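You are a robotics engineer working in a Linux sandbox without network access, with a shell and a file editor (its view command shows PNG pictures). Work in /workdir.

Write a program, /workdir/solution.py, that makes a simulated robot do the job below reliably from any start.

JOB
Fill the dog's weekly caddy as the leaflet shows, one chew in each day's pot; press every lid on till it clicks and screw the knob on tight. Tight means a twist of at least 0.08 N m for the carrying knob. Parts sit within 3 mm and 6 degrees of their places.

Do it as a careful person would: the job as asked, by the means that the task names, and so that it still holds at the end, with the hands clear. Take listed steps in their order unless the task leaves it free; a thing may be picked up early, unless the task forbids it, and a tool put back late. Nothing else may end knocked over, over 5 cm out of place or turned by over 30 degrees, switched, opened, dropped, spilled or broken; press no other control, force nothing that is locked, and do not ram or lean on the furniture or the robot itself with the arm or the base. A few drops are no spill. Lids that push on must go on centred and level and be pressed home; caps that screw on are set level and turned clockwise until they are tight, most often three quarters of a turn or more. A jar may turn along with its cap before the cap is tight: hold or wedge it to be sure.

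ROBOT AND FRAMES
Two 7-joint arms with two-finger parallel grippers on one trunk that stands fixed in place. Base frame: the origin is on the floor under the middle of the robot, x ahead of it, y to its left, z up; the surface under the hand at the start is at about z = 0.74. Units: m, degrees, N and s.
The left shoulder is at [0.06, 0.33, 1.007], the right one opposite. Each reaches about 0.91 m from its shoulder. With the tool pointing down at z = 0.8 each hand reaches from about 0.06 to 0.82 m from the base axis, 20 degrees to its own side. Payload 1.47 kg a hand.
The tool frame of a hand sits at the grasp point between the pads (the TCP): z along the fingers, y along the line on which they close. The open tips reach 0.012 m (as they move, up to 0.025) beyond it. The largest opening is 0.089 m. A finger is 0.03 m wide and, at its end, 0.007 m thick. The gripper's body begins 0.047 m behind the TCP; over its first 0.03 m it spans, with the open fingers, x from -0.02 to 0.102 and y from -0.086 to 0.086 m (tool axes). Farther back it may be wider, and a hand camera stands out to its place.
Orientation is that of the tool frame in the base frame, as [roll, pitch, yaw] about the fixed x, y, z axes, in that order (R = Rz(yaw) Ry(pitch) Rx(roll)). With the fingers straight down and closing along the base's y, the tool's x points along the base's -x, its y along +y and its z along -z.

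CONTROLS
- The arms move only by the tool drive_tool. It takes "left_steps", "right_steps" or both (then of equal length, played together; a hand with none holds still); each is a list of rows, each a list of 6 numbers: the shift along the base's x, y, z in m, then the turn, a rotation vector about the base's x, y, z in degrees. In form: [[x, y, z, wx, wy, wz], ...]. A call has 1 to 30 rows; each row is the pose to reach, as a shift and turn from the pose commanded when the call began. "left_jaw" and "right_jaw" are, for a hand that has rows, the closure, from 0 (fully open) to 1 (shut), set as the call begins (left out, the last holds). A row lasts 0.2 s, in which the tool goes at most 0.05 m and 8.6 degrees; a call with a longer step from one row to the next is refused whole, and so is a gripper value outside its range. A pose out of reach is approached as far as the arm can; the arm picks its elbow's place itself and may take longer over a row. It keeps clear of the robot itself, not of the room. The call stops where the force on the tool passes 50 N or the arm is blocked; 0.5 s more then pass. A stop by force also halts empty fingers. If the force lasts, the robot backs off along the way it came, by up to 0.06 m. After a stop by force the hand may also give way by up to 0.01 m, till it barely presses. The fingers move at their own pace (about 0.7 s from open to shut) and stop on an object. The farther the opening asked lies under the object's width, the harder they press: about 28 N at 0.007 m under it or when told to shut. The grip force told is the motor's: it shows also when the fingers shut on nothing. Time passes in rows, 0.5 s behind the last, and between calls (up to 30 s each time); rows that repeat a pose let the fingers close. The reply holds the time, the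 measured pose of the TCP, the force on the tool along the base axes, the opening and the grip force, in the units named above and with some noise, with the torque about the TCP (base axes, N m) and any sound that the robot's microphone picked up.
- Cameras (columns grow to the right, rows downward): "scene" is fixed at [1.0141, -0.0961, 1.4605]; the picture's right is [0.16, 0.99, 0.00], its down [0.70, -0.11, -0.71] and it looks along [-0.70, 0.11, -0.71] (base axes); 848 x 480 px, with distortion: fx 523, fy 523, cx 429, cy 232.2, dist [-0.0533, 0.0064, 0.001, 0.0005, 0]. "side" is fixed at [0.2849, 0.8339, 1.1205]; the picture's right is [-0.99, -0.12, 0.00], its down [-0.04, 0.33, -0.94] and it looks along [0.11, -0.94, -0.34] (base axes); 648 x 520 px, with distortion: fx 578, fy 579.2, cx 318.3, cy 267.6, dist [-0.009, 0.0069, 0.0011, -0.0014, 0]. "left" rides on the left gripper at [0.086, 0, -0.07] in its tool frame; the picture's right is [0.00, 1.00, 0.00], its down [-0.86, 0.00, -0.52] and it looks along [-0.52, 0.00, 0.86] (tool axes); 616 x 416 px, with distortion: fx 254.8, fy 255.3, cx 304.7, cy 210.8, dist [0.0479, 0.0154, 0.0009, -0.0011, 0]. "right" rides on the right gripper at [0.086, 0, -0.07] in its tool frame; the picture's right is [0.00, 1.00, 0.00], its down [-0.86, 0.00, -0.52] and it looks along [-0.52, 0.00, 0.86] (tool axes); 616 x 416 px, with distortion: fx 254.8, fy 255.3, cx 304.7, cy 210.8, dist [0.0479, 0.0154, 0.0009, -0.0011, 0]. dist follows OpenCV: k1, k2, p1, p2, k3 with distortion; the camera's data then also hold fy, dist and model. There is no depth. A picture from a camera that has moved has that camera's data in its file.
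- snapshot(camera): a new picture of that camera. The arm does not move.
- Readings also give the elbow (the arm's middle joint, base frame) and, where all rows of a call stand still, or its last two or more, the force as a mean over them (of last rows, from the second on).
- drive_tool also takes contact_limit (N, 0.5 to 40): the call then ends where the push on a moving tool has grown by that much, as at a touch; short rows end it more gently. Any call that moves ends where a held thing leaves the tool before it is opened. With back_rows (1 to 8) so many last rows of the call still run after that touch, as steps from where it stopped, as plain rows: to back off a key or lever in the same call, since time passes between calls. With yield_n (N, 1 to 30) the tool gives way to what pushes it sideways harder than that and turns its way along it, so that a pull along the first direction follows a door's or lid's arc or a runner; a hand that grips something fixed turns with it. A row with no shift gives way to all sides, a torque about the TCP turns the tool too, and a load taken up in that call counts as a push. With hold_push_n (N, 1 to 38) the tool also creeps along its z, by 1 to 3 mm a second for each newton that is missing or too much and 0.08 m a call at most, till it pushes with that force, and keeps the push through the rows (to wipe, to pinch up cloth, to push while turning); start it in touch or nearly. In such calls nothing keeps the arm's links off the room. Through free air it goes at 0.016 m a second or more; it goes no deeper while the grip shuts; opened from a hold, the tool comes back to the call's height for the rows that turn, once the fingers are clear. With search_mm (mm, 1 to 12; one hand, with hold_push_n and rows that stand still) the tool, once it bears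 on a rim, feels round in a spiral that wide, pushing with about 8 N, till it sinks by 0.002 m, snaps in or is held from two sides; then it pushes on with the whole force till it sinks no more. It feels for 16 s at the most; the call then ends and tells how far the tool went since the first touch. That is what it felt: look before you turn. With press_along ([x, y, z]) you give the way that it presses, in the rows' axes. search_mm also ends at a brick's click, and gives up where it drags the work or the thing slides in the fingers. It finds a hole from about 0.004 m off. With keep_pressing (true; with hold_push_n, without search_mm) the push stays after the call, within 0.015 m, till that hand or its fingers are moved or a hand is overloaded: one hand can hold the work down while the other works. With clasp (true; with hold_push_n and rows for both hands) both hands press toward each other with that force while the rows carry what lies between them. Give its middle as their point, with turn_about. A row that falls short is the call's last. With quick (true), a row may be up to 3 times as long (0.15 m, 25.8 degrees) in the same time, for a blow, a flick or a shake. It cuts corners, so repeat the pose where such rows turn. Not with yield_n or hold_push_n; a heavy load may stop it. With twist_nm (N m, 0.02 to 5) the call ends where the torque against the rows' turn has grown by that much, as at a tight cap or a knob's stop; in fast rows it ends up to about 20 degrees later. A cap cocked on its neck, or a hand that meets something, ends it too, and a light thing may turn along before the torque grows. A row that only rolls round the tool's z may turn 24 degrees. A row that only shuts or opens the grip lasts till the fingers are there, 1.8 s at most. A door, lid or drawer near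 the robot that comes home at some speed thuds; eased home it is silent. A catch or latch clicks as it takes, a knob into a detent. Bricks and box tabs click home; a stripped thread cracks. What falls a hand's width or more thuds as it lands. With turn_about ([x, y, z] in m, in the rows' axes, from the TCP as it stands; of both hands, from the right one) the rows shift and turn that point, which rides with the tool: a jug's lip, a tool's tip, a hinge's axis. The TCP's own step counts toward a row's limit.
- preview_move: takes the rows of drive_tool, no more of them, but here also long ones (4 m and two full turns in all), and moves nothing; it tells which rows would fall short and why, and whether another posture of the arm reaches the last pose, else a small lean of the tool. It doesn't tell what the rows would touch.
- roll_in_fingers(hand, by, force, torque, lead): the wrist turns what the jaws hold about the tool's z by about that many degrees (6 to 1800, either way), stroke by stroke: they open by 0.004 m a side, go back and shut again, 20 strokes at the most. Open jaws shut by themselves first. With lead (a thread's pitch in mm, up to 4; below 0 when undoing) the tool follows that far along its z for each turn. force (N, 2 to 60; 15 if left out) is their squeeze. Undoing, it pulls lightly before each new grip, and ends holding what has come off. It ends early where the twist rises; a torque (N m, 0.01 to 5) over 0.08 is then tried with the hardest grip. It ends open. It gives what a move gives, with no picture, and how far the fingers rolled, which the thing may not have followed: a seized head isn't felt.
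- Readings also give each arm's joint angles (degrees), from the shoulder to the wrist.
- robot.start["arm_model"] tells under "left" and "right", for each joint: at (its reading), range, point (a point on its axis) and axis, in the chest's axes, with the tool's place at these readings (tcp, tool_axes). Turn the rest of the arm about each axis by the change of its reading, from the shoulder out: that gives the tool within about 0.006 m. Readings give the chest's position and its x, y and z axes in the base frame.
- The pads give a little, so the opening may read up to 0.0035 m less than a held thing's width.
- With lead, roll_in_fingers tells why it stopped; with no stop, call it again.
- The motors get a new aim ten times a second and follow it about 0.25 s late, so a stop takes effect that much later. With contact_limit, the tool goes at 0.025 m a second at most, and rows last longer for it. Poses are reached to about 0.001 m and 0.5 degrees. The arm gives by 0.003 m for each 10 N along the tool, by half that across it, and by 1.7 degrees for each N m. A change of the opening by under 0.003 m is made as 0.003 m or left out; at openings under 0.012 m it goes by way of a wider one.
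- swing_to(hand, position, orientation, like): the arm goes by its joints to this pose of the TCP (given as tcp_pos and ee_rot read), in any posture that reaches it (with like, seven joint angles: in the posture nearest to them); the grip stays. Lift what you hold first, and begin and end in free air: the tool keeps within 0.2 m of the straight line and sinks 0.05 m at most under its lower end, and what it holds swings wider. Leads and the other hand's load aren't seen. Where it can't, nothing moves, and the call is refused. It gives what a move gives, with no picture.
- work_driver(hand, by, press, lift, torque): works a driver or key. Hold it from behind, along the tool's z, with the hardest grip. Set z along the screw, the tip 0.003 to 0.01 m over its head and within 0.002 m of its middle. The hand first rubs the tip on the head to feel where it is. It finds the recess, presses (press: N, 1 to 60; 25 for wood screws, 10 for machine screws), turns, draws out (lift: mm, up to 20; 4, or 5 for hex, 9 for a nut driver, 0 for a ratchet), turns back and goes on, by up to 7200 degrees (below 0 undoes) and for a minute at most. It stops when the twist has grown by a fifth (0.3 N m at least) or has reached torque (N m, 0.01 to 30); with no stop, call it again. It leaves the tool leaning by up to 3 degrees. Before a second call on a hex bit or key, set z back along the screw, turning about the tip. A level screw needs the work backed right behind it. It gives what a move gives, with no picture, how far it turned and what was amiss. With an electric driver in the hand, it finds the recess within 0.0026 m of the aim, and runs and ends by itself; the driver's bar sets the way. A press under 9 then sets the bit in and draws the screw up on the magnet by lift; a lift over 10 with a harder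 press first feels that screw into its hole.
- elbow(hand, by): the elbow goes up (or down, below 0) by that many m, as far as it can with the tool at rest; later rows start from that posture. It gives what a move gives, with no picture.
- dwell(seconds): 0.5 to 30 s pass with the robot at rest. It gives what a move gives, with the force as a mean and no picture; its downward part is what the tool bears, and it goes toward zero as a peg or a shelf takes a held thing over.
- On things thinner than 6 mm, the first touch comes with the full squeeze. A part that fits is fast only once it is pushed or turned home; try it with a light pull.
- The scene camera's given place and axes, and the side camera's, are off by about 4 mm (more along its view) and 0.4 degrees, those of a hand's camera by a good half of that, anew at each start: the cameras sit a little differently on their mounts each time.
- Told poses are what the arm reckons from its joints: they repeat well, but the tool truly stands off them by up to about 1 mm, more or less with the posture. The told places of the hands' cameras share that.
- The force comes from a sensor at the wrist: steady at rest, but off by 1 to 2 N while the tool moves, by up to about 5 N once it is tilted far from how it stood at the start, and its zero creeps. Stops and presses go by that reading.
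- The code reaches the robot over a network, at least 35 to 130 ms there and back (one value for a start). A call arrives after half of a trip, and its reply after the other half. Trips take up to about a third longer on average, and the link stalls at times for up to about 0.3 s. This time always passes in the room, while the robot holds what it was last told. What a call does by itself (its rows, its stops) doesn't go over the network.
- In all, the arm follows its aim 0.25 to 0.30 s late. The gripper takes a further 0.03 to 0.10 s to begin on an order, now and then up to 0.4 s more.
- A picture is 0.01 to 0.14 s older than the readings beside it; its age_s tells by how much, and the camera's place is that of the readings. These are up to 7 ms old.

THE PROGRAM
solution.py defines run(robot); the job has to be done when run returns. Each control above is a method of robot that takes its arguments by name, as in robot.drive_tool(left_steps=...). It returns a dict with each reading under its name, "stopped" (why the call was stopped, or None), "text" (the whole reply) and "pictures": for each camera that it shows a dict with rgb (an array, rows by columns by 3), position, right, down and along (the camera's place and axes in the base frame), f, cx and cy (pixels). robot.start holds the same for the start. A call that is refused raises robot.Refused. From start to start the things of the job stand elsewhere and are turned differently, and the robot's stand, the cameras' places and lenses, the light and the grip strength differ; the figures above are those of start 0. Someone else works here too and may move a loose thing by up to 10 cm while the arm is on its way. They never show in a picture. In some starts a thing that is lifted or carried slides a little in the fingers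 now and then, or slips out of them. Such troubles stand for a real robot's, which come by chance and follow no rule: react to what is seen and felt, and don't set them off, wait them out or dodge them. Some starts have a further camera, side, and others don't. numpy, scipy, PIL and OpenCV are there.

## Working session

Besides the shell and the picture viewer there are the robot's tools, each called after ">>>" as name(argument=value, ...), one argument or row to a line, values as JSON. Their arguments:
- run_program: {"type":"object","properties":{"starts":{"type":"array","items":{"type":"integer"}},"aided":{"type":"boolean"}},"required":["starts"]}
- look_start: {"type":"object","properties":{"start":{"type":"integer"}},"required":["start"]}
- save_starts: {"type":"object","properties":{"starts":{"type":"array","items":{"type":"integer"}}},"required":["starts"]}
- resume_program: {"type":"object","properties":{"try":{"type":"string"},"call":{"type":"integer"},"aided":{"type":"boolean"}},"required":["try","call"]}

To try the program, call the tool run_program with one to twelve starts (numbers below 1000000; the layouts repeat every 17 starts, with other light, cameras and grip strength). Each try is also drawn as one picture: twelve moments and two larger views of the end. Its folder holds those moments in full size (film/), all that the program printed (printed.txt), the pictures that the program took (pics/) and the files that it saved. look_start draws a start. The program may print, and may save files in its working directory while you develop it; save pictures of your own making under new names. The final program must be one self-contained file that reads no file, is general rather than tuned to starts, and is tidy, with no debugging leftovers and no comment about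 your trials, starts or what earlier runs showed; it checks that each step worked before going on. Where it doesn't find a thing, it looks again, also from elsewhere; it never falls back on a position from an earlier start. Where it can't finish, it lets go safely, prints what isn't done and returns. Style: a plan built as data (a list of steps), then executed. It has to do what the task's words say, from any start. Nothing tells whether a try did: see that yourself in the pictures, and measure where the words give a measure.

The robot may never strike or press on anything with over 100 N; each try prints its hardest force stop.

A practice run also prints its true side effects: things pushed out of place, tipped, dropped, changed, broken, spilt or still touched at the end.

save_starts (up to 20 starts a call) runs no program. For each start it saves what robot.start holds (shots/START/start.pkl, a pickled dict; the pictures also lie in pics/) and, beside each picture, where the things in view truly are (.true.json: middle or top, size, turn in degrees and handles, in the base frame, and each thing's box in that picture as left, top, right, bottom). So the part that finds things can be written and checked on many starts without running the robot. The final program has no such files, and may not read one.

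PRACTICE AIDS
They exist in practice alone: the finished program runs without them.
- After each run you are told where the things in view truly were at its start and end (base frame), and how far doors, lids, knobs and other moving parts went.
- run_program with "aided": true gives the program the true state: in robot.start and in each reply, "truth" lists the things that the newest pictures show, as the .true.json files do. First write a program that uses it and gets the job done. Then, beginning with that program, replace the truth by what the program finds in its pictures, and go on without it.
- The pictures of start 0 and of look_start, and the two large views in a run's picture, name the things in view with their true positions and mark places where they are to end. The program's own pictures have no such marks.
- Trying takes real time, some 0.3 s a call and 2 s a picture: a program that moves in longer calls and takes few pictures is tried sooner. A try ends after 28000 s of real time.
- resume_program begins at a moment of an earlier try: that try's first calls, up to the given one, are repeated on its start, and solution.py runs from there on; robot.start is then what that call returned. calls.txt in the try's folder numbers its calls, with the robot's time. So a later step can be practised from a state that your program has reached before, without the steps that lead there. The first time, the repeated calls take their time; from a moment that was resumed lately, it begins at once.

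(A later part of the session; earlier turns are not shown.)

>>> run_program(
  starts=[105,106,107,110,111,113,114,116,119,120],
  aided=true,
)

```text
start 105: the program ran to its end; ended at 885 s after 473 calls; force stops 0; side effects: none; picture: runs/016_start105/film.png
truly, at the start (base frame, m): joint chew middle [0.35, -0.069, 0.76], turned -167.0 degrees; probiotic chew middle [0.396, 0.181, 0.76], turned -179.0 degrees; salmon chew middle [0.313, 0.066, 0.76], turned -23.0 degrees; joint chew middle [0.299, -0.066, 0.76], turned 154.0 degrees; probiotic chew middle [0.281, -0.224, 0.748], turned -68.0 degrees; joint chew middle [0.495, 0.141, 0.76], turned -109.0 degrees; salmon chew middle [0.325, 0.116, 0.76], turned 168.0 degrees; window lid middle [0.525, -0.262, 0.758], turned 75.0 degrees; window lid middle [0.584, -0.38, 0.758], turned 40.0 degrees; window lid middle [0.299, -0.126, 0.758], turned 3.0 degrees; window lid middle [0.347, -0.243, 0.758], turned -47.0 degrees; window lid middle [0.355, -0.446, 0.756], turned -15.0 degrees; window lid middle [0.426, -0.452, 0.754], turned -158.0 degrees; window lid middle [0.549, 0.024, 0.758], turned 41.0 degrees; carrying knob middle [0.373, -0.331, 0.767], turned 27.0 degrees; weekly chew caddy middle [0.495, -0.12, 0.783], turned -90.0 degrees
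truly, at the end (base frame, m): joint chew middle [0.51, -0.061, 0.778], turned -161.0 degrees; probiotic chew middle [0.396, 0.181, 0.76], turned -179.0 degrees; salmon chew middle [0.313, 0.066, 0.76], turned -23.0 degrees; joint chew middle [0.553, -0.093, 0.778], turned 93.0 degrees; probiotic chew middle [0.452, -0.072, 0.778], turned -161.0 degrees; joint chew middle [0.511, -0.183, 0.778], turned -4.0 degrees; salmon chew middle [0.325, 0.116, 0.76], turned 168.0 degrees; window lid middle [0.43, -0.12, 0.791], turned 70.0 degrees; window lid middle [0.552, -0.094, 0.791], turned 67.0 degrees; window lid middle [0.676, -0.208, 0.761], turned 13.0 degrees; window lid middle [0.455, -0.07, 0.791], turned -39.0 degrees; window lid middle [0.355, -0.446, 0.756], turned -15.0 degrees; window lid middle [0.536, -0.17, 0.792], turned -67.0 degrees; window lid middle [0.509, -0.059, 0.791], turned 29.0 degrees; carrying knob middle [0.494, -0.121, 0.827], turned 59.0 degrees
Not done: press a lid on the Fri pot (the lid is no longer where it was)
Not done: press a lid on the Sat pot (the lid is no longer where it was)
Not done: press a lid on the Sun pot (the lid is no longer where it was)

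start 106: the program ran to its end; ended at 873 s after 436 calls; force stops 0; side effects: none; picture: runs/016_start106/film.png
truly, at the start (base frame, m): joint chew middle [0.424, 0.334, 0.76], turned -168.0 degrees; probiotic chew middle [0.648, 0.16, 0.76], turned -102.0 degrees; salmon chew middle [0.421, 0.101, 0.76], turned 130.0 degrees; joint chew middle [0.459, -0.078, 0.76], turned 21.0 degrees; probiotic chew middle [0.45, 0.002, 0.76], turned 66.0 degrees; joint chew middle [0.552, 0.377, 0.748], turned -87.0 degrees; salmon chew middle [0.424, 0.228, 0.76], turned 164.0 degrees; window lid middle [0.525, -0.211, 0.758], turned -38.0 degrees; window lid middle [0.425, -0.179, 0.758], turned 134.0 degrees; window lid middle [0.675, -0.18, 0.758], turned -85.0 degrees; window lid middle [0.392, -0.273, 0.755], turned 31.0 degrees; window lid middle [0.387, -0.023, 0.755], turned -162.0 degrees; window lid middle [0.596, -0.122, 0.758], turned -94.0 degrees; window lid middle [0.616, -0.285, 0.758], turned -76.0 degrees; carrying knob middle [0.381, 0.051, 0.755], turned 58.0 degrees; chew caddy parts board middle [0.555, 0.03, 0.75], turned -90.0 degrees
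truly, at the end (base frame, m): joint chew middle [0.652, 0.062, 0.778], turned -179.0 degrees; probiotic chew middle [0.648, 0.16, 0.76], turned -102.0 degrees; salmon chew middle [0.556, -0.021, 0.778], turned -178.0 degrees; joint chew middle [0.613, -0.031, 0.778], turned 2.0 degrees; probiotic chew middle [0.45, 0.002, 0.76], turned 66.0 degrees; joint chew middle [0.552, 0.377, 0.748], turned -87.0 degrees; salmon chew middle [0.424, 0.228, 0.76], turned 164.0 degrees; window lid middle [0.606, 0.094, 0.791], turned -18.0 degrees; window lid middle [0.654, 0.006, 0.791], turned 167.0 degrees; window lid middle [0.553, 0.079, 0.791], turned -94.0 degrees; window lid middle [0.392, -0.273, 0.755], turned 31.0 degrees; window lid middle [0.607, 0.183, 0.758], turned 179.0 degrees; window lid middle [0.531, 0.028, 0.791], turned -76.0 degrees; window lid middle [0.612, -0.031, 0.791], turned -64.0 degrees; carrying knob middle [0.592, 0.0, 0.785], turned 158.0 degrees
Not done: press a lid on the Thu pot (the lid is no longer where it was)
Not done: press a lid on the Sun pot (the lid is no longer where it was)
Not done: screw the knob on tight (the knob is no longer where it was)

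start 107: the program ran to its end; ended at 827 s after 461 calls; force stops 0; side effects: none; picture: runs/016_start107/film.png
truly, at the start (base frame, m): joint chew middle [0.517, 0.082, 0.76], turned 44.0 degrees; probiotic chew middle [0.449, 0.063, 0.76], turned -36.0 degrees; salmon chew middle [0.575, 0.015, 0.76], turned 60.0 degrees; joint chew middle [0.296, -0.22, 0.76], turned -48.0 degrees; probiotic chew middle [0.325, 0.155, 0.76], turned -117.0 degrees; joint chew middle [0.393, 0.198, 0.76], turned -119.0 degrees; salmon chew middle [0.337, 0.084, 0.76], turned 12.0 degrees; window lid middle [0.291, -0.056, 0.757], turned -26.0 degrees; window lid middle [0.505, -0.444, 0.757], turned -26.0 degrees; window lid middle [0.587, -0.35, 0.758], turned -159.0 degrees; window lid middle [0.433, -0.317, 0.758], turned 37.0 degrees; window lid middle [0.38, -0.421, 0.758], turned -46.0 degrees; window lid middle [0.29, -0.325, 0.756], turned 109.0 degrees; window lid middle [0.505, -0.277, 0.758], turned 0.0 degrees; carrying knob middle [0.327, -0.133, 0.767], turned -175.0 degrees; weekly chew caddy middle [0.495, -0.12, 0.783], turned -90.0 degrees
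truly, at the end (base frame, m): joint chew middle [0.429, -0.12, 0.778], turned 109.0 degrees; probiotic chew middle [0.449, 0.063, 0.76], turned -36.0 degrees; salmon chew middle [0.456, -0.168, 0.778], turned 92.0 degrees; joint chew middle [0.638, -0.056, 0.748], turned -172.0 degrees; probiotic chew middle [0.325, 0.155, 0.76], turned -117.0 degrees; joint chew middle [0.507, -0.181, 0.778], turned -81.0 degrees; salmon chew middle [0.337, 0.084, 0.76], turned 12.0 degrees; window lid middle [0.291, -0.056, 0.756], turned -26.0 degrees; window lid middle [0.505, -0.444, 0.757], turned -26.0 degrees; window lid middle [0.508, -0.056, 0.791], turned -83.0 degrees; window lid middle [0.454, -0.069, 0.791], turned 103.0 degrees; window lid middle [0.546, -0.074, 0.802], turned -3.0 degrees; window lid middle [0.289, -0.325, 0.756], turned 109.0 degrees; window lid middle [0.43, -0.12, 0.791], turned 15.0 degrees; carrying knob middle [0.494, -0.119, 0.827], turned 166.0 degrees
Not done: press a lid on the Thu pot (the lid is no longer where it was)
Not done: press a lid on the Fri pot (the lid is no longer where it was)
Not done: press a lid on the Sat pot (the lid is no longer where it was)
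Not done: press a lid on the Sun pot (the lid is no longer where it was)

start 110: the program ran to its end; ended at 1566 s after 779 calls; force stops 0; side effects: none; picture: runs/016_start110/film.png
truly, at the start (base frame, m): joint chew middle [0.429, -0.034, 0.76], turned -171.0 degrees; probiotic chew middle [0.319, 0.158, 0.748], turned 66.0 degrees; salmon chew middle [0.568, 0.084, 0.76], turned -55.0 degrees; joint chew middle [0.359, -0.054, 0.76], turned -21.0 degrees; probiotic chew middle [0.439, 0.016, 0.76], turned -113.0 degrees; joint chew middle [0.319, -0.257, 0.748], turned 87.0 degrees; salmon chew middle [0.382, 0.029, 0.76], turned -92.0 degrees; window lid middle [0.395, -0.316, 0.758], turned -23.0 degrees; window lid middle [0.485, -0.275, 0.758], turned -90.0 degrees; window lid middle [0.653, -0.266, 0.758], turned -24.0 degrees; window lid middle [0.569, -0.426, 0.758], turned -8.0 degrees; window lid middle [0.571, -0.272, 0.758], turned 97.0 degrees; window lid middle [0.652, -0.37, 0.758], turned 56.0 degrees; window lid middle [0.623, 0.021, 0.758], turned 176.0 degrees; carrying knob middle [0.392, -0.102, 0.767], turned -127.0 degrees; weekly chew caddy middle [0.545, -0.12, 0.783], turned -90.0 degrees
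truly, at the end (base frame, m): joint chew middle [0.48, -0.126, 0.778], turned -167.0 degrees; probiotic chew middle [0.319, 0.158, 0.748], turned 66.0 degrees; salmon chew middle [0.511, -0.172, 0.795], turned -84.0 degrees; joint chew middle [0.508, -0.172, 0.778], turned 41.0 degrees; probiotic chew middle [0.439, 0.016, 0.76], turned -113.0 degrees; joint chew middle [0.596, -0.084, 0.778], turned 2.0 degrees; salmon chew middle [0.48, -0.128, 0.795], turned -103.0 degrees; window lid middle [0.599, -0.086, 0.791], turned -7.0 degrees; window lid middle [0.486, -0.259, 0.758], turned -66.0 degrees; window lid middle [0.553, -0.055, 0.791], turned -114.0 degrees; window lid middle [0.569, -0.426, 0.758], turned -8.0 degrees; window lid middle [0.517, -0.106, 0.788], turned 34.0 degrees; window lid middle [0.652, -0.37, 0.758], turned 56.0 degrees; window lid middle [0.567, -0.104, 0.791], turned -32.0 degrees; carrying knob middle [0.725, -0.135, 0.756], turned 157.0 degrees
Not done: press a lid on the Mon pot (the lid has slipped out)
Not done: press a lid on the Tue pot (the lid did not go onto its seat)
Not done: press a lid on the Fri pot (the right hand has no way to grip the lid)
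Not done: press a lid on the Sat pot (the right hand has no way to grip the lid)
Not done: press a lid on the Sun pot (the left hand has no way to grip the lid)
Not done: screw the knob on tight (the knob is no longer where it was)

start 111: the program ran to its end; ended at 899 s after 492 calls; force stops 0; side effects: none; picture: runs/016_start111/film.png
truly, at the start (base frame, m): joint chew middle [0.455, 0.179, 0.76], turned 94.0 degrees; probiotic chew middle [0.35, -0.073, 0.76], turned 101.0 degrees; salmon chew middle [0.494, 0.289, 0.76], turned -168.0 degrees; joint chew middle [0.492, 0.183, 0.76], turned 62.0 degrees; probiotic chew middle [0.577, 0.239, 0.76], turned 144.0 degrees; joint chew middle [0.389, 0.293, 0.76], turned -39.0 degrees; salmon chew middle [0.535, 0.177, 0.76], turned -119.0 degrees; window lid middle [0.585, 0.119, 0.758], turned 122.0 degrees; window lid middle [0.391, -0.203, 0.758], turned -87.0 degrees; window lid middle [0.638, -0.217, 0.758], turned -78.0 degrees; window lid middle [0.337, -0.32, 0.755], turned 68.0 degrees; window lid middle [0.547, -0.234, 0.758], turned 161.0 degrees; window lid middle [0.637, -0.321, 0.758], turned 43.0 degrees; window lid middle [0.482, -0.307, 0.758], turned -166.0 degrees; carrying knob middle [0.597, 0.186, 0.767], turned 161.0 degrees; weekly chew caddy middle [0.545, -0.02, 0.783], turned -90.0 degrees
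truly, at the end (base frame, m): joint chew middle [0.559, -0.082, 0.778], turned 90.0 degrees; probiotic chew middle [0.504, 0.03, 0.778], turned 89.0 degrees; salmon chew middle [0.494, 0.289, 0.76], turned -168.0 degrees; joint chew middle [0.482, -0.02, 0.778], turned -4.0 degrees; probiotic chew middle [0.44, -0.176, 0.76], turned 176.0 degrees; joint chew middle [0.389, 0.293, 0.76], turned -39.0 degrees; salmon chew middle [0.535, 0.177, 0.76], turned -119.0 degrees; window lid middle [0.585, 0.119, 0.758], turned 122.0 degrees; window lid middle [0.559, 0.043, 0.791], turned -84.0 degrees; window lid middle [0.505, 0.03, 0.791], turned -144.0 degrees; window lid middle [0.337, -0.32, 0.755], turned 68.0 degrees; window lid middle [0.481, -0.02, 0.791], turned 176.0 degrees; window lid middle [0.637, -0.321, 0.758], turned 43.0 degrees; window lid middle [0.523, -0.012, 0.792], turned -78.0 degrees; carrying knob middle [0.545, -0.02, 0.827], turned 151.0 degrees
Not done: press a lid on the Thu pot (the lid is no longer where it was)
Not done: press a lid on the Fri pot (the left hand has no way to grip the lid)
Not done: press a lid on the Sat pot (the lid is no longer where it was)
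Not done: press a lid on the Sun pot (the lid is no longer where it was)
Not done: screw the knob on tight (the knob is no longer where it was)

start 113: the program ran to its end; ended at 786 s after 423 calls; force stops 0; side effects: none; picture: runs/016_start113/film.png
truly, at the start (base frame, m): joint chew middle [0.281, 0.292, 0.749], turned 40.0 degrees; probiotic chew middle [0.298, 0.113, 0.76], turned -109.0 degrees; salmon chew middle [0.454, 0.258, 0.76], turned -101.0 degrees; joint chew middle [0.519, 0.177, 0.76], turned 50.0 degrees; probiotic chew middle [0.382, 0.136, 0.76], turned 76.0 degrees; joint chew middle [0.571, 0.152, 0.76], turned -28.0 degrees; salmon chew middle [0.55, 0.11, 0.76], turned -162.0 degrees; window lid middle [0.34, 0.055, 0.758], turned 16.0 degrees; window lid middle [0.286, -0.207, 0.755], turned -25.0 degrees; window lid middle [0.419, -0.157, 0.758], turned 171.0 degrees; window lid middle [0.591, -0.233, 0.758], turned 57.0 degrees; window lid middle [0.431, -0.331, 0.758], turned -102.0 degrees; window lid middle [0.51, -0.316, 0.758], turned 28.0 degrees; window lid middle [0.469, 0.112, 0.758], turned -15.0 degrees; carrying knob middle [0.587, -0.167, 0.767], turned 72.0 degrees; weekly chew caddy middle [0.495, -0.02, 0.783], turned -90.0 degrees
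truly, at the end (base frame, m): joint chew middle [0.281, 0.292, 0.749], turned 40.0 degrees; probiotic chew middle [0.298, 0.113, 0.76], turned -109.0 degrees; salmon chew middle [0.454, 0.258, 0.76], turned -101.0 degrees; joint chew middle [0.519, 0.177, 0.76], turned 50.0 degrees; probiotic chew middle [0.455, 0.03, 0.778], turned 79.0 degrees; joint chew middle [0.553, 0.01, 0.778], turned 22.0 degrees; salmon chew middle [0.51, 0.044, 0.778], turned -172.0 degrees; window lid middle [0.456, 0.03, 0.791], turned 5.0 degrees; window lid middle [0.286, -0.207, 0.754], turned -25.0 degrees; window lid middle [0.51, 0.042, 0.791], turned -173.0 degrees; window lid middle [0.554, -0.048, 0.791], turned 4.0 degrees; window lid middle [0.431, -0.331, 0.758], turned -102.0 degrees; window lid middle [0.51, -0.316, 0.758], turned 28.0 degrees; window lid middle [0.432, -0.02, 0.791], turned -29.0 degrees; carrying knob middle [0.496, -0.02, 0.827], turned 93.0 degrees
Not done: press a lid on the Thu pot (the lid is no longer where it was)
Not done: press a lid on the Sat pot (the lid is no longer where it was)
Not done: press a lid on the Sun pot (the lid is no longer where it was)

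start 114: the program ran to its end; ended at 1184 s after 631 calls; force stops 0; side effects: none; picture: runs/016_start114/film.png
truly, at the start (base frame, m): joint chew middle [0.642, 0.148, 0.76], turned 65.0 degrees; probiotic chew middle [0.428, 0.285, 0.76], turned 54.0 degrees; salmon chew middle [0.578, 0.189, 0.76], turned 68.0 degrees; joint chew middle [0.431, -0.112, 0.76], turned 20.0 degrees; probiotic chew middle [0.522, 0.331, 0.76], turned -74.0 degrees; joint chew middle [0.414, 0.164, 0.76], turned 82.0 degrees; salmon chew middle [0.428, 0.124, 0.76], turned -109.0 degrees; window lid middle [0.445, 0.07, 0.758], turned 134.0 degrees; window lid middle [0.494, -0.139, 0.758], turned 150.0 degrees; window lid middle [0.524, -0.3, 0.754], turned -1.0 degrees; window lid middle [0.431, -0.286, 0.758], turned -89.0 degrees; window lid middle [0.698, -0.181, 0.758], turned -15.0 degrees; window lid middle [0.617, -0.256, 0.758], turned -91.0 degrees; window lid middle [0.571, -0.118, 0.758], turned 82.0 degrees; carrying knob middle [0.381, -0.015, 0.755], turned 114.0 degrees; chew caddy parts board middle [0.555, 0.03, 0.75], turned -90.0 degrees
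truly, at the end (base frame, m): joint chew middle [0.652, 0.06, 0.778], turned -152.0 degrees; probiotic chew middle [0.417, 0.193, 0.76], turned 59.0 degrees; salmon chew middle [0.578, 0.189, 0.76], turned 68.0 degrees; joint chew middle [0.609, -0.034, 0.778], turned 2.0 degrees; probiotic chew middle [0.554, 0.083, 0.778], turned -113.0 degrees; joint chew middle [0.611, 0.064, 0.778], turned -121.0 degrees; salmon chew middle [0.428, 0.124, 0.76], turned -109.0 degrees; window lid middle [0.53, 0.03, 0.791], turned 120.0 degrees; window lid middle [0.553, 0.081, 0.791], turned 159.0 degrees; window lid middle [0.524, -0.3, 0.754], turned -1.0 degrees; window lid middle [0.431, -0.286, 0.758], turned -89.0 degrees; window lid middle [0.616, -0.129, 0.758], turned 58.0 degrees; window lid middle [0.617, -0.256, 0.758], turned -91.0 degrees; window lid middle [0.624, 0.026, 0.788], turned 55.0 degrees; carrying knob middle [0.757, 0.028, 0.757], turned 89.0 degrees
Not done: press a lid on the Wed pot (the lid is no longer where it was)
Not done: press a lid on the Thu pot (the lid is no longer where it was)
Not done: press a lid on the Fri pot (the lid is no longer where it was)
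Not done: press a lid on the Sat pot (the lid is no longer where it was)
Not done: press a lid on the Sun pot (the lid is no longer where it was)
Not done: screw the knob on tight (the knob is no longer where it was)

start 116: the program ran to its end; ended at 990 s after 520 calls; force stops 0; side effects: none; picture: runs/016_start116/film.png
truly, at the start (base frame, m): joint chew middle [0.373, 0.051, 0.748], turned -52.0 degrees; probiotic chew middle [0.575, 0.257, 0.76], turned -52.0 degrees; salmon chew middle [0.602, 0.31, 0.76], turned -99.0 degrees; joint chew middle [0.66, 0.235, 0.76], turned 74.0 degrees; probiotic chew middle [0.514, 0.367, 0.748], turned -29.0 degrees; joint chew middle [0.409, 0.215, 0.76], turned -150.0 degrees; salmon chew middle [0.441, 0.025, 0.76], turned -111.0 degrees; window lid middle [0.412, -0.224, 0.758], turned 170.0 degrees; window lid middle [0.529, -0.158, 0.758], turned 2.0 degrees; window lid middle [0.678, -0.099, 0.758], turned 97.0 degrees; window lid middle [0.486, -0.241, 0.758], turned 96.0 degrees; window lid middle [0.682, -0.173, 0.758], turned -61.0 degrees; window lid middle [0.592, -0.286, 0.758], turned -170.0 degrees; window lid middle [0.597, -0.188, 0.758], turned -84.0 degrees; carrying knob middle [0.415, -0.083, 0.767], turned -127.0 degrees; chew caddy parts board middle [0.555, 0.03, 0.75], turned -90.0 degrees
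truly, at the end (base frame, m): joint chew middle [0.607, -0.032, 0.778], turned -180.0 degrees; probiotic chew middle [0.575, 0.257, 0.76], turned -52.0 degrees; salmon chew middle [0.609, 0.095, 0.778], turned -91.0 degrees; joint chew middle [0.724, 0.114, 0.748], turned -177.0 degrees; probiotic chew middle [0.514, 0.367, 0.748], turned -29.0 degrees; joint chew middle [0.528, 0.028, 0.778], turned -151.0 degrees; salmon chew middle [0.563, 0.008, 0.778], turned -84.0 degrees; window lid middle [0.609, -0.032, 0.791], turned -175.0 degrees; window lid middle [0.554, 0.079, 0.791], turned 68.0 degrees; window lid middle [0.53, 0.029, 0.791], turned 119.0 degrees; window lid middle [0.652, 0.003, 0.791], turned 116.0 degrees; window lid middle [0.542, -0.041, 0.793], turned 174.0 degrees; window lid middle [0.655, 0.044, 0.801], turned -140.0 degrees; window lid middle [0.608, 0.092, 0.791], turned -67.0 degrees; carrying knob middle [0.636, 0.158, 0.768], turned 81.0 degrees
Not done: press a lid on the Thu pot (the lid is no longer where it was)
Not done: press a lid on the Sun pot (the lid is no longer where it was)
Not done: screw the knob on tight (the knob is no longer where it was)

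start 119: the program ran to its end; ended at 855 s after 490 calls; force stops 0; side effects: none; picture: runs/016_start119/film.png
truly, at the start (base frame, m): joint chew middle [0.369, -0.041, 0.76], turned -76.0 degrees; probiotic chew middle [0.355, 0.233, 0.76], turned 16.0 degrees; salmon chew middle [0.459, 0.323, 0.76], turned 117.0 degrees; joint chew middle [0.369, 0.194, 0.76], turned -116.0 degrees; probiotic chew middle [0.552, 0.197, 0.76], turned 98.0 degrees; joint chew middle [0.342, 0.332, 0.76], turned 69.0 degrees; salmon chew middle [0.28, -0.008, 0.749], turned 96.0 degrees; window lid middle [0.297, -0.267, 0.758], turned -113.0 degrees; window lid middle [0.48, -0.285, 0.758], turned 24.0 degrees; window lid middle [0.289, 0.048, 0.755], turned -92.0 degrees; window lid middle [0.366, -0.267, 0.758], turned -177.0 degrees; window lid middle [0.563, -0.188, 0.758], turned 177.0 degrees; window lid middle [0.446, -0.139, 0.758], turned 102.0 degrees; window lid middle [0.288, -0.099, 0.755], turned -133.0 degrees; carrying knob middle [0.522, 0.253, 0.767], turned 82.0 degrees; weekly chew caddy middle [0.495, 0.03, 0.783], turned -90.0 degrees
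truly, at the end (base frame, m): joint chew middle [0.431, 0.03, 0.778], turned -93.0 degrees; probiotic chew middle [0.355, 0.233, 0.76], turned 16.0 degrees; salmon chew middle [0.508, 0.095, 0.778], turned 83.0 degrees; joint chew middle [0.518, 0.045, 0.778], turned -99.0 degrees; probiotic chew middle [0.455, 0.08, 0.778], turned 95.0 degrees; joint chew middle [0.342, 0.332, 0.76], turned 69.0 degrees; salmon chew middle [0.28, -0.008, 0.749], turned 96.0 degrees; window lid middle [0.553, 0.059, 0.791], turned -34.0 degrees; window lid middle [0.455, 0.081, 0.791], turned 64.0 degrees; window lid middle [0.476, 0.014, 0.792], turned 94.0 degrees; window lid middle [0.509, 0.093, 0.791], turned -145.0 degrees; window lid middle [0.631, 0.057, 0.753], turned 52.0 degrees; window lid middle [0.431, 0.031, 0.791], turned 118.0 degrees; window lid middle [0.553, 0.003, 0.791], turned -72.0 degrees; carrying knob middle [0.495, 0.031, 0.827], turned 56.0 degrees
Not done: press a lid on the Sat pot (the lid is no longer where it was)
Not done: press a lid on the Sun pot (the lid is no longer where it was)

start 120: the program ran to its end; ended at 1094 s after 593 calls; force stops 0; side effects: none; picture: runs/016_start120/film.png
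truly, at the start (base frame, m): joint chew middle [0.424, 0.219, 0.76], turned -15.0 degrees; probiotic chew middle [0.336, 0.278, 0.748], turned 10.0 degrees; salmon chew middle [0.287, 0.232, 0.76], turned -88.0 degrees; joint chew middle [0.297, -0.191, 0.76], turned 83.0 degrees; probiotic chew middle [0.254, 0.121, 0.76], turned 87.0 degrees; joint chew middle [0.332, 0.133, 0.76], turned -22.0 degrees; salmon chew middle [0.326, 0.086, 0.76], turned -174.0 degrees; window lid middle [0.236, 0.063, 0.755], turned 37.0 degrees; window lid middle [0.43, -0.31, 0.758], turned 90.0 degrees; window lid middle [0.295, -0.268, 0.758], turned 125.0 degrees; window lid middle [0.416, -0.393, 0.757], turned -19.0 degrees; window lid middle [0.492, -0.375, 0.758], turned 2.0 degrees; window lid middle [0.302, -0.366, 0.758], turned 8.0 degrees; window lid middle [0.301, -0.113, 0.758], turned 108.0 degrees; carrying knob middle [0.459, 0.163, 0.767], turned 123.0 degrees; weekly chew caddy middle [0.445, -0.07, 0.783], turned -90.0 degrees
truly, at the end (base frame, m): joint chew middle [0.424, 0.219, 0.76], turned -15.0 degrees; probiotic chew middle [0.336, 0.278, 0.748], turned 10.0 degrees; salmon chew middle [0.287, 0.232, 0.76], turned -88.0 degrees; joint chew middle [0.499, -0.043, 0.778], turned 93.0 degrees; probiotic chew middle [0.399, -0.02, 0.778], turned -170.0 degrees; joint chew middle [0.332, 0.133, 0.76], turned -22.0 degrees; salmon chew middle [0.406, -0.119, 0.778], turned -179.0 degrees; window lid middle [0.236, 0.063, 0.755], turned 36.0 degrees; window lid middle [0.403, -0.02, 0.791], turned 138.0 degrees; window lid middle [0.405, -0.12, 0.791], turned 147.0 degrees; window lid middle [0.416, -0.394, 0.757], turned -19.0 degrees; window lid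 middle [0.457, -0.006, 0.791], turned 50.0 degrees; window lid middle [0.459, -0.131, 0.791], turned 107.0 degrees; window lid middle [0.38, -0.07, 0.791], turned 139.0 degrees; carrying knob middle [0.598, -0.159, 0.756], turned -121.0 degrees
Not done: press a lid on the Thu pot (the lid is no longer where it was)
Not done: press a lid on the Fri pot (the lid is no longer where it was)
Not done: screw the knob on tight (the knob is no longer where it was)
```

```bash
cd /workdir && ls && wc -l src/*.py && cat build.sh && ls runs | tail -30
```

```text
__pycache__
build.sh
cam.py
ed.py
ld.py
leaf.py
lib.py
lib0.py
ls.py
mock.py
pics
rp.py
runs
seats.pkl
shots
solution.py
src
src_v1
src_v2
start0
t1.py
t10.py
t11.py
t12.py
t13.py
t14.py
t15.py
t16.py
t17.py
t18.py
t19.py
t2.py
t20.py
t3.py
t4.py
t5.py
t6.py
t7.py
t8.py
t9.py
tr.py
v
  184 src/a_base.py
  113 src/b_fit.py
  351 src/b_parts.py
  223 src/c_hand.py
  199 src/d_grips.py
  590 src/e_job.py
   33 src/x_collect.py
   57 src/x_dev.py
   46 src/x_drop.py
   77 src/x_exp1.py
   68 src/x_exp2.py
   18 src/x_probe.py
 1959 total
#!/bin/bash
# build.sh dev|final
cd /workdir
F="src/a_base.py src/b_fit.py src/b_parts.py src/c_hand.py src/d_grips.py src/e_job.py"
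if [ "$1" = final ]; then cat $F | grep -v '#dev$' > solution.py; else cat $F src/x_dev.py $2 > solution.py; fi
python3 -m py_compile solution.py && wc -l solution.py
013_start17
013_start20
013_start22
013_start23
013_start36
013_start7
013_start9
014_start5
015_start102
015_start103
015_start104
015_start105
015_start106
015_start107
015_start108
015_start109
015_start112
015_start115
015_start117
015_start118
016_start105
016_start106
016_start107
016_start110
016_start111
016_start113
016_start114
016_start116
016_start119
016_start120
```

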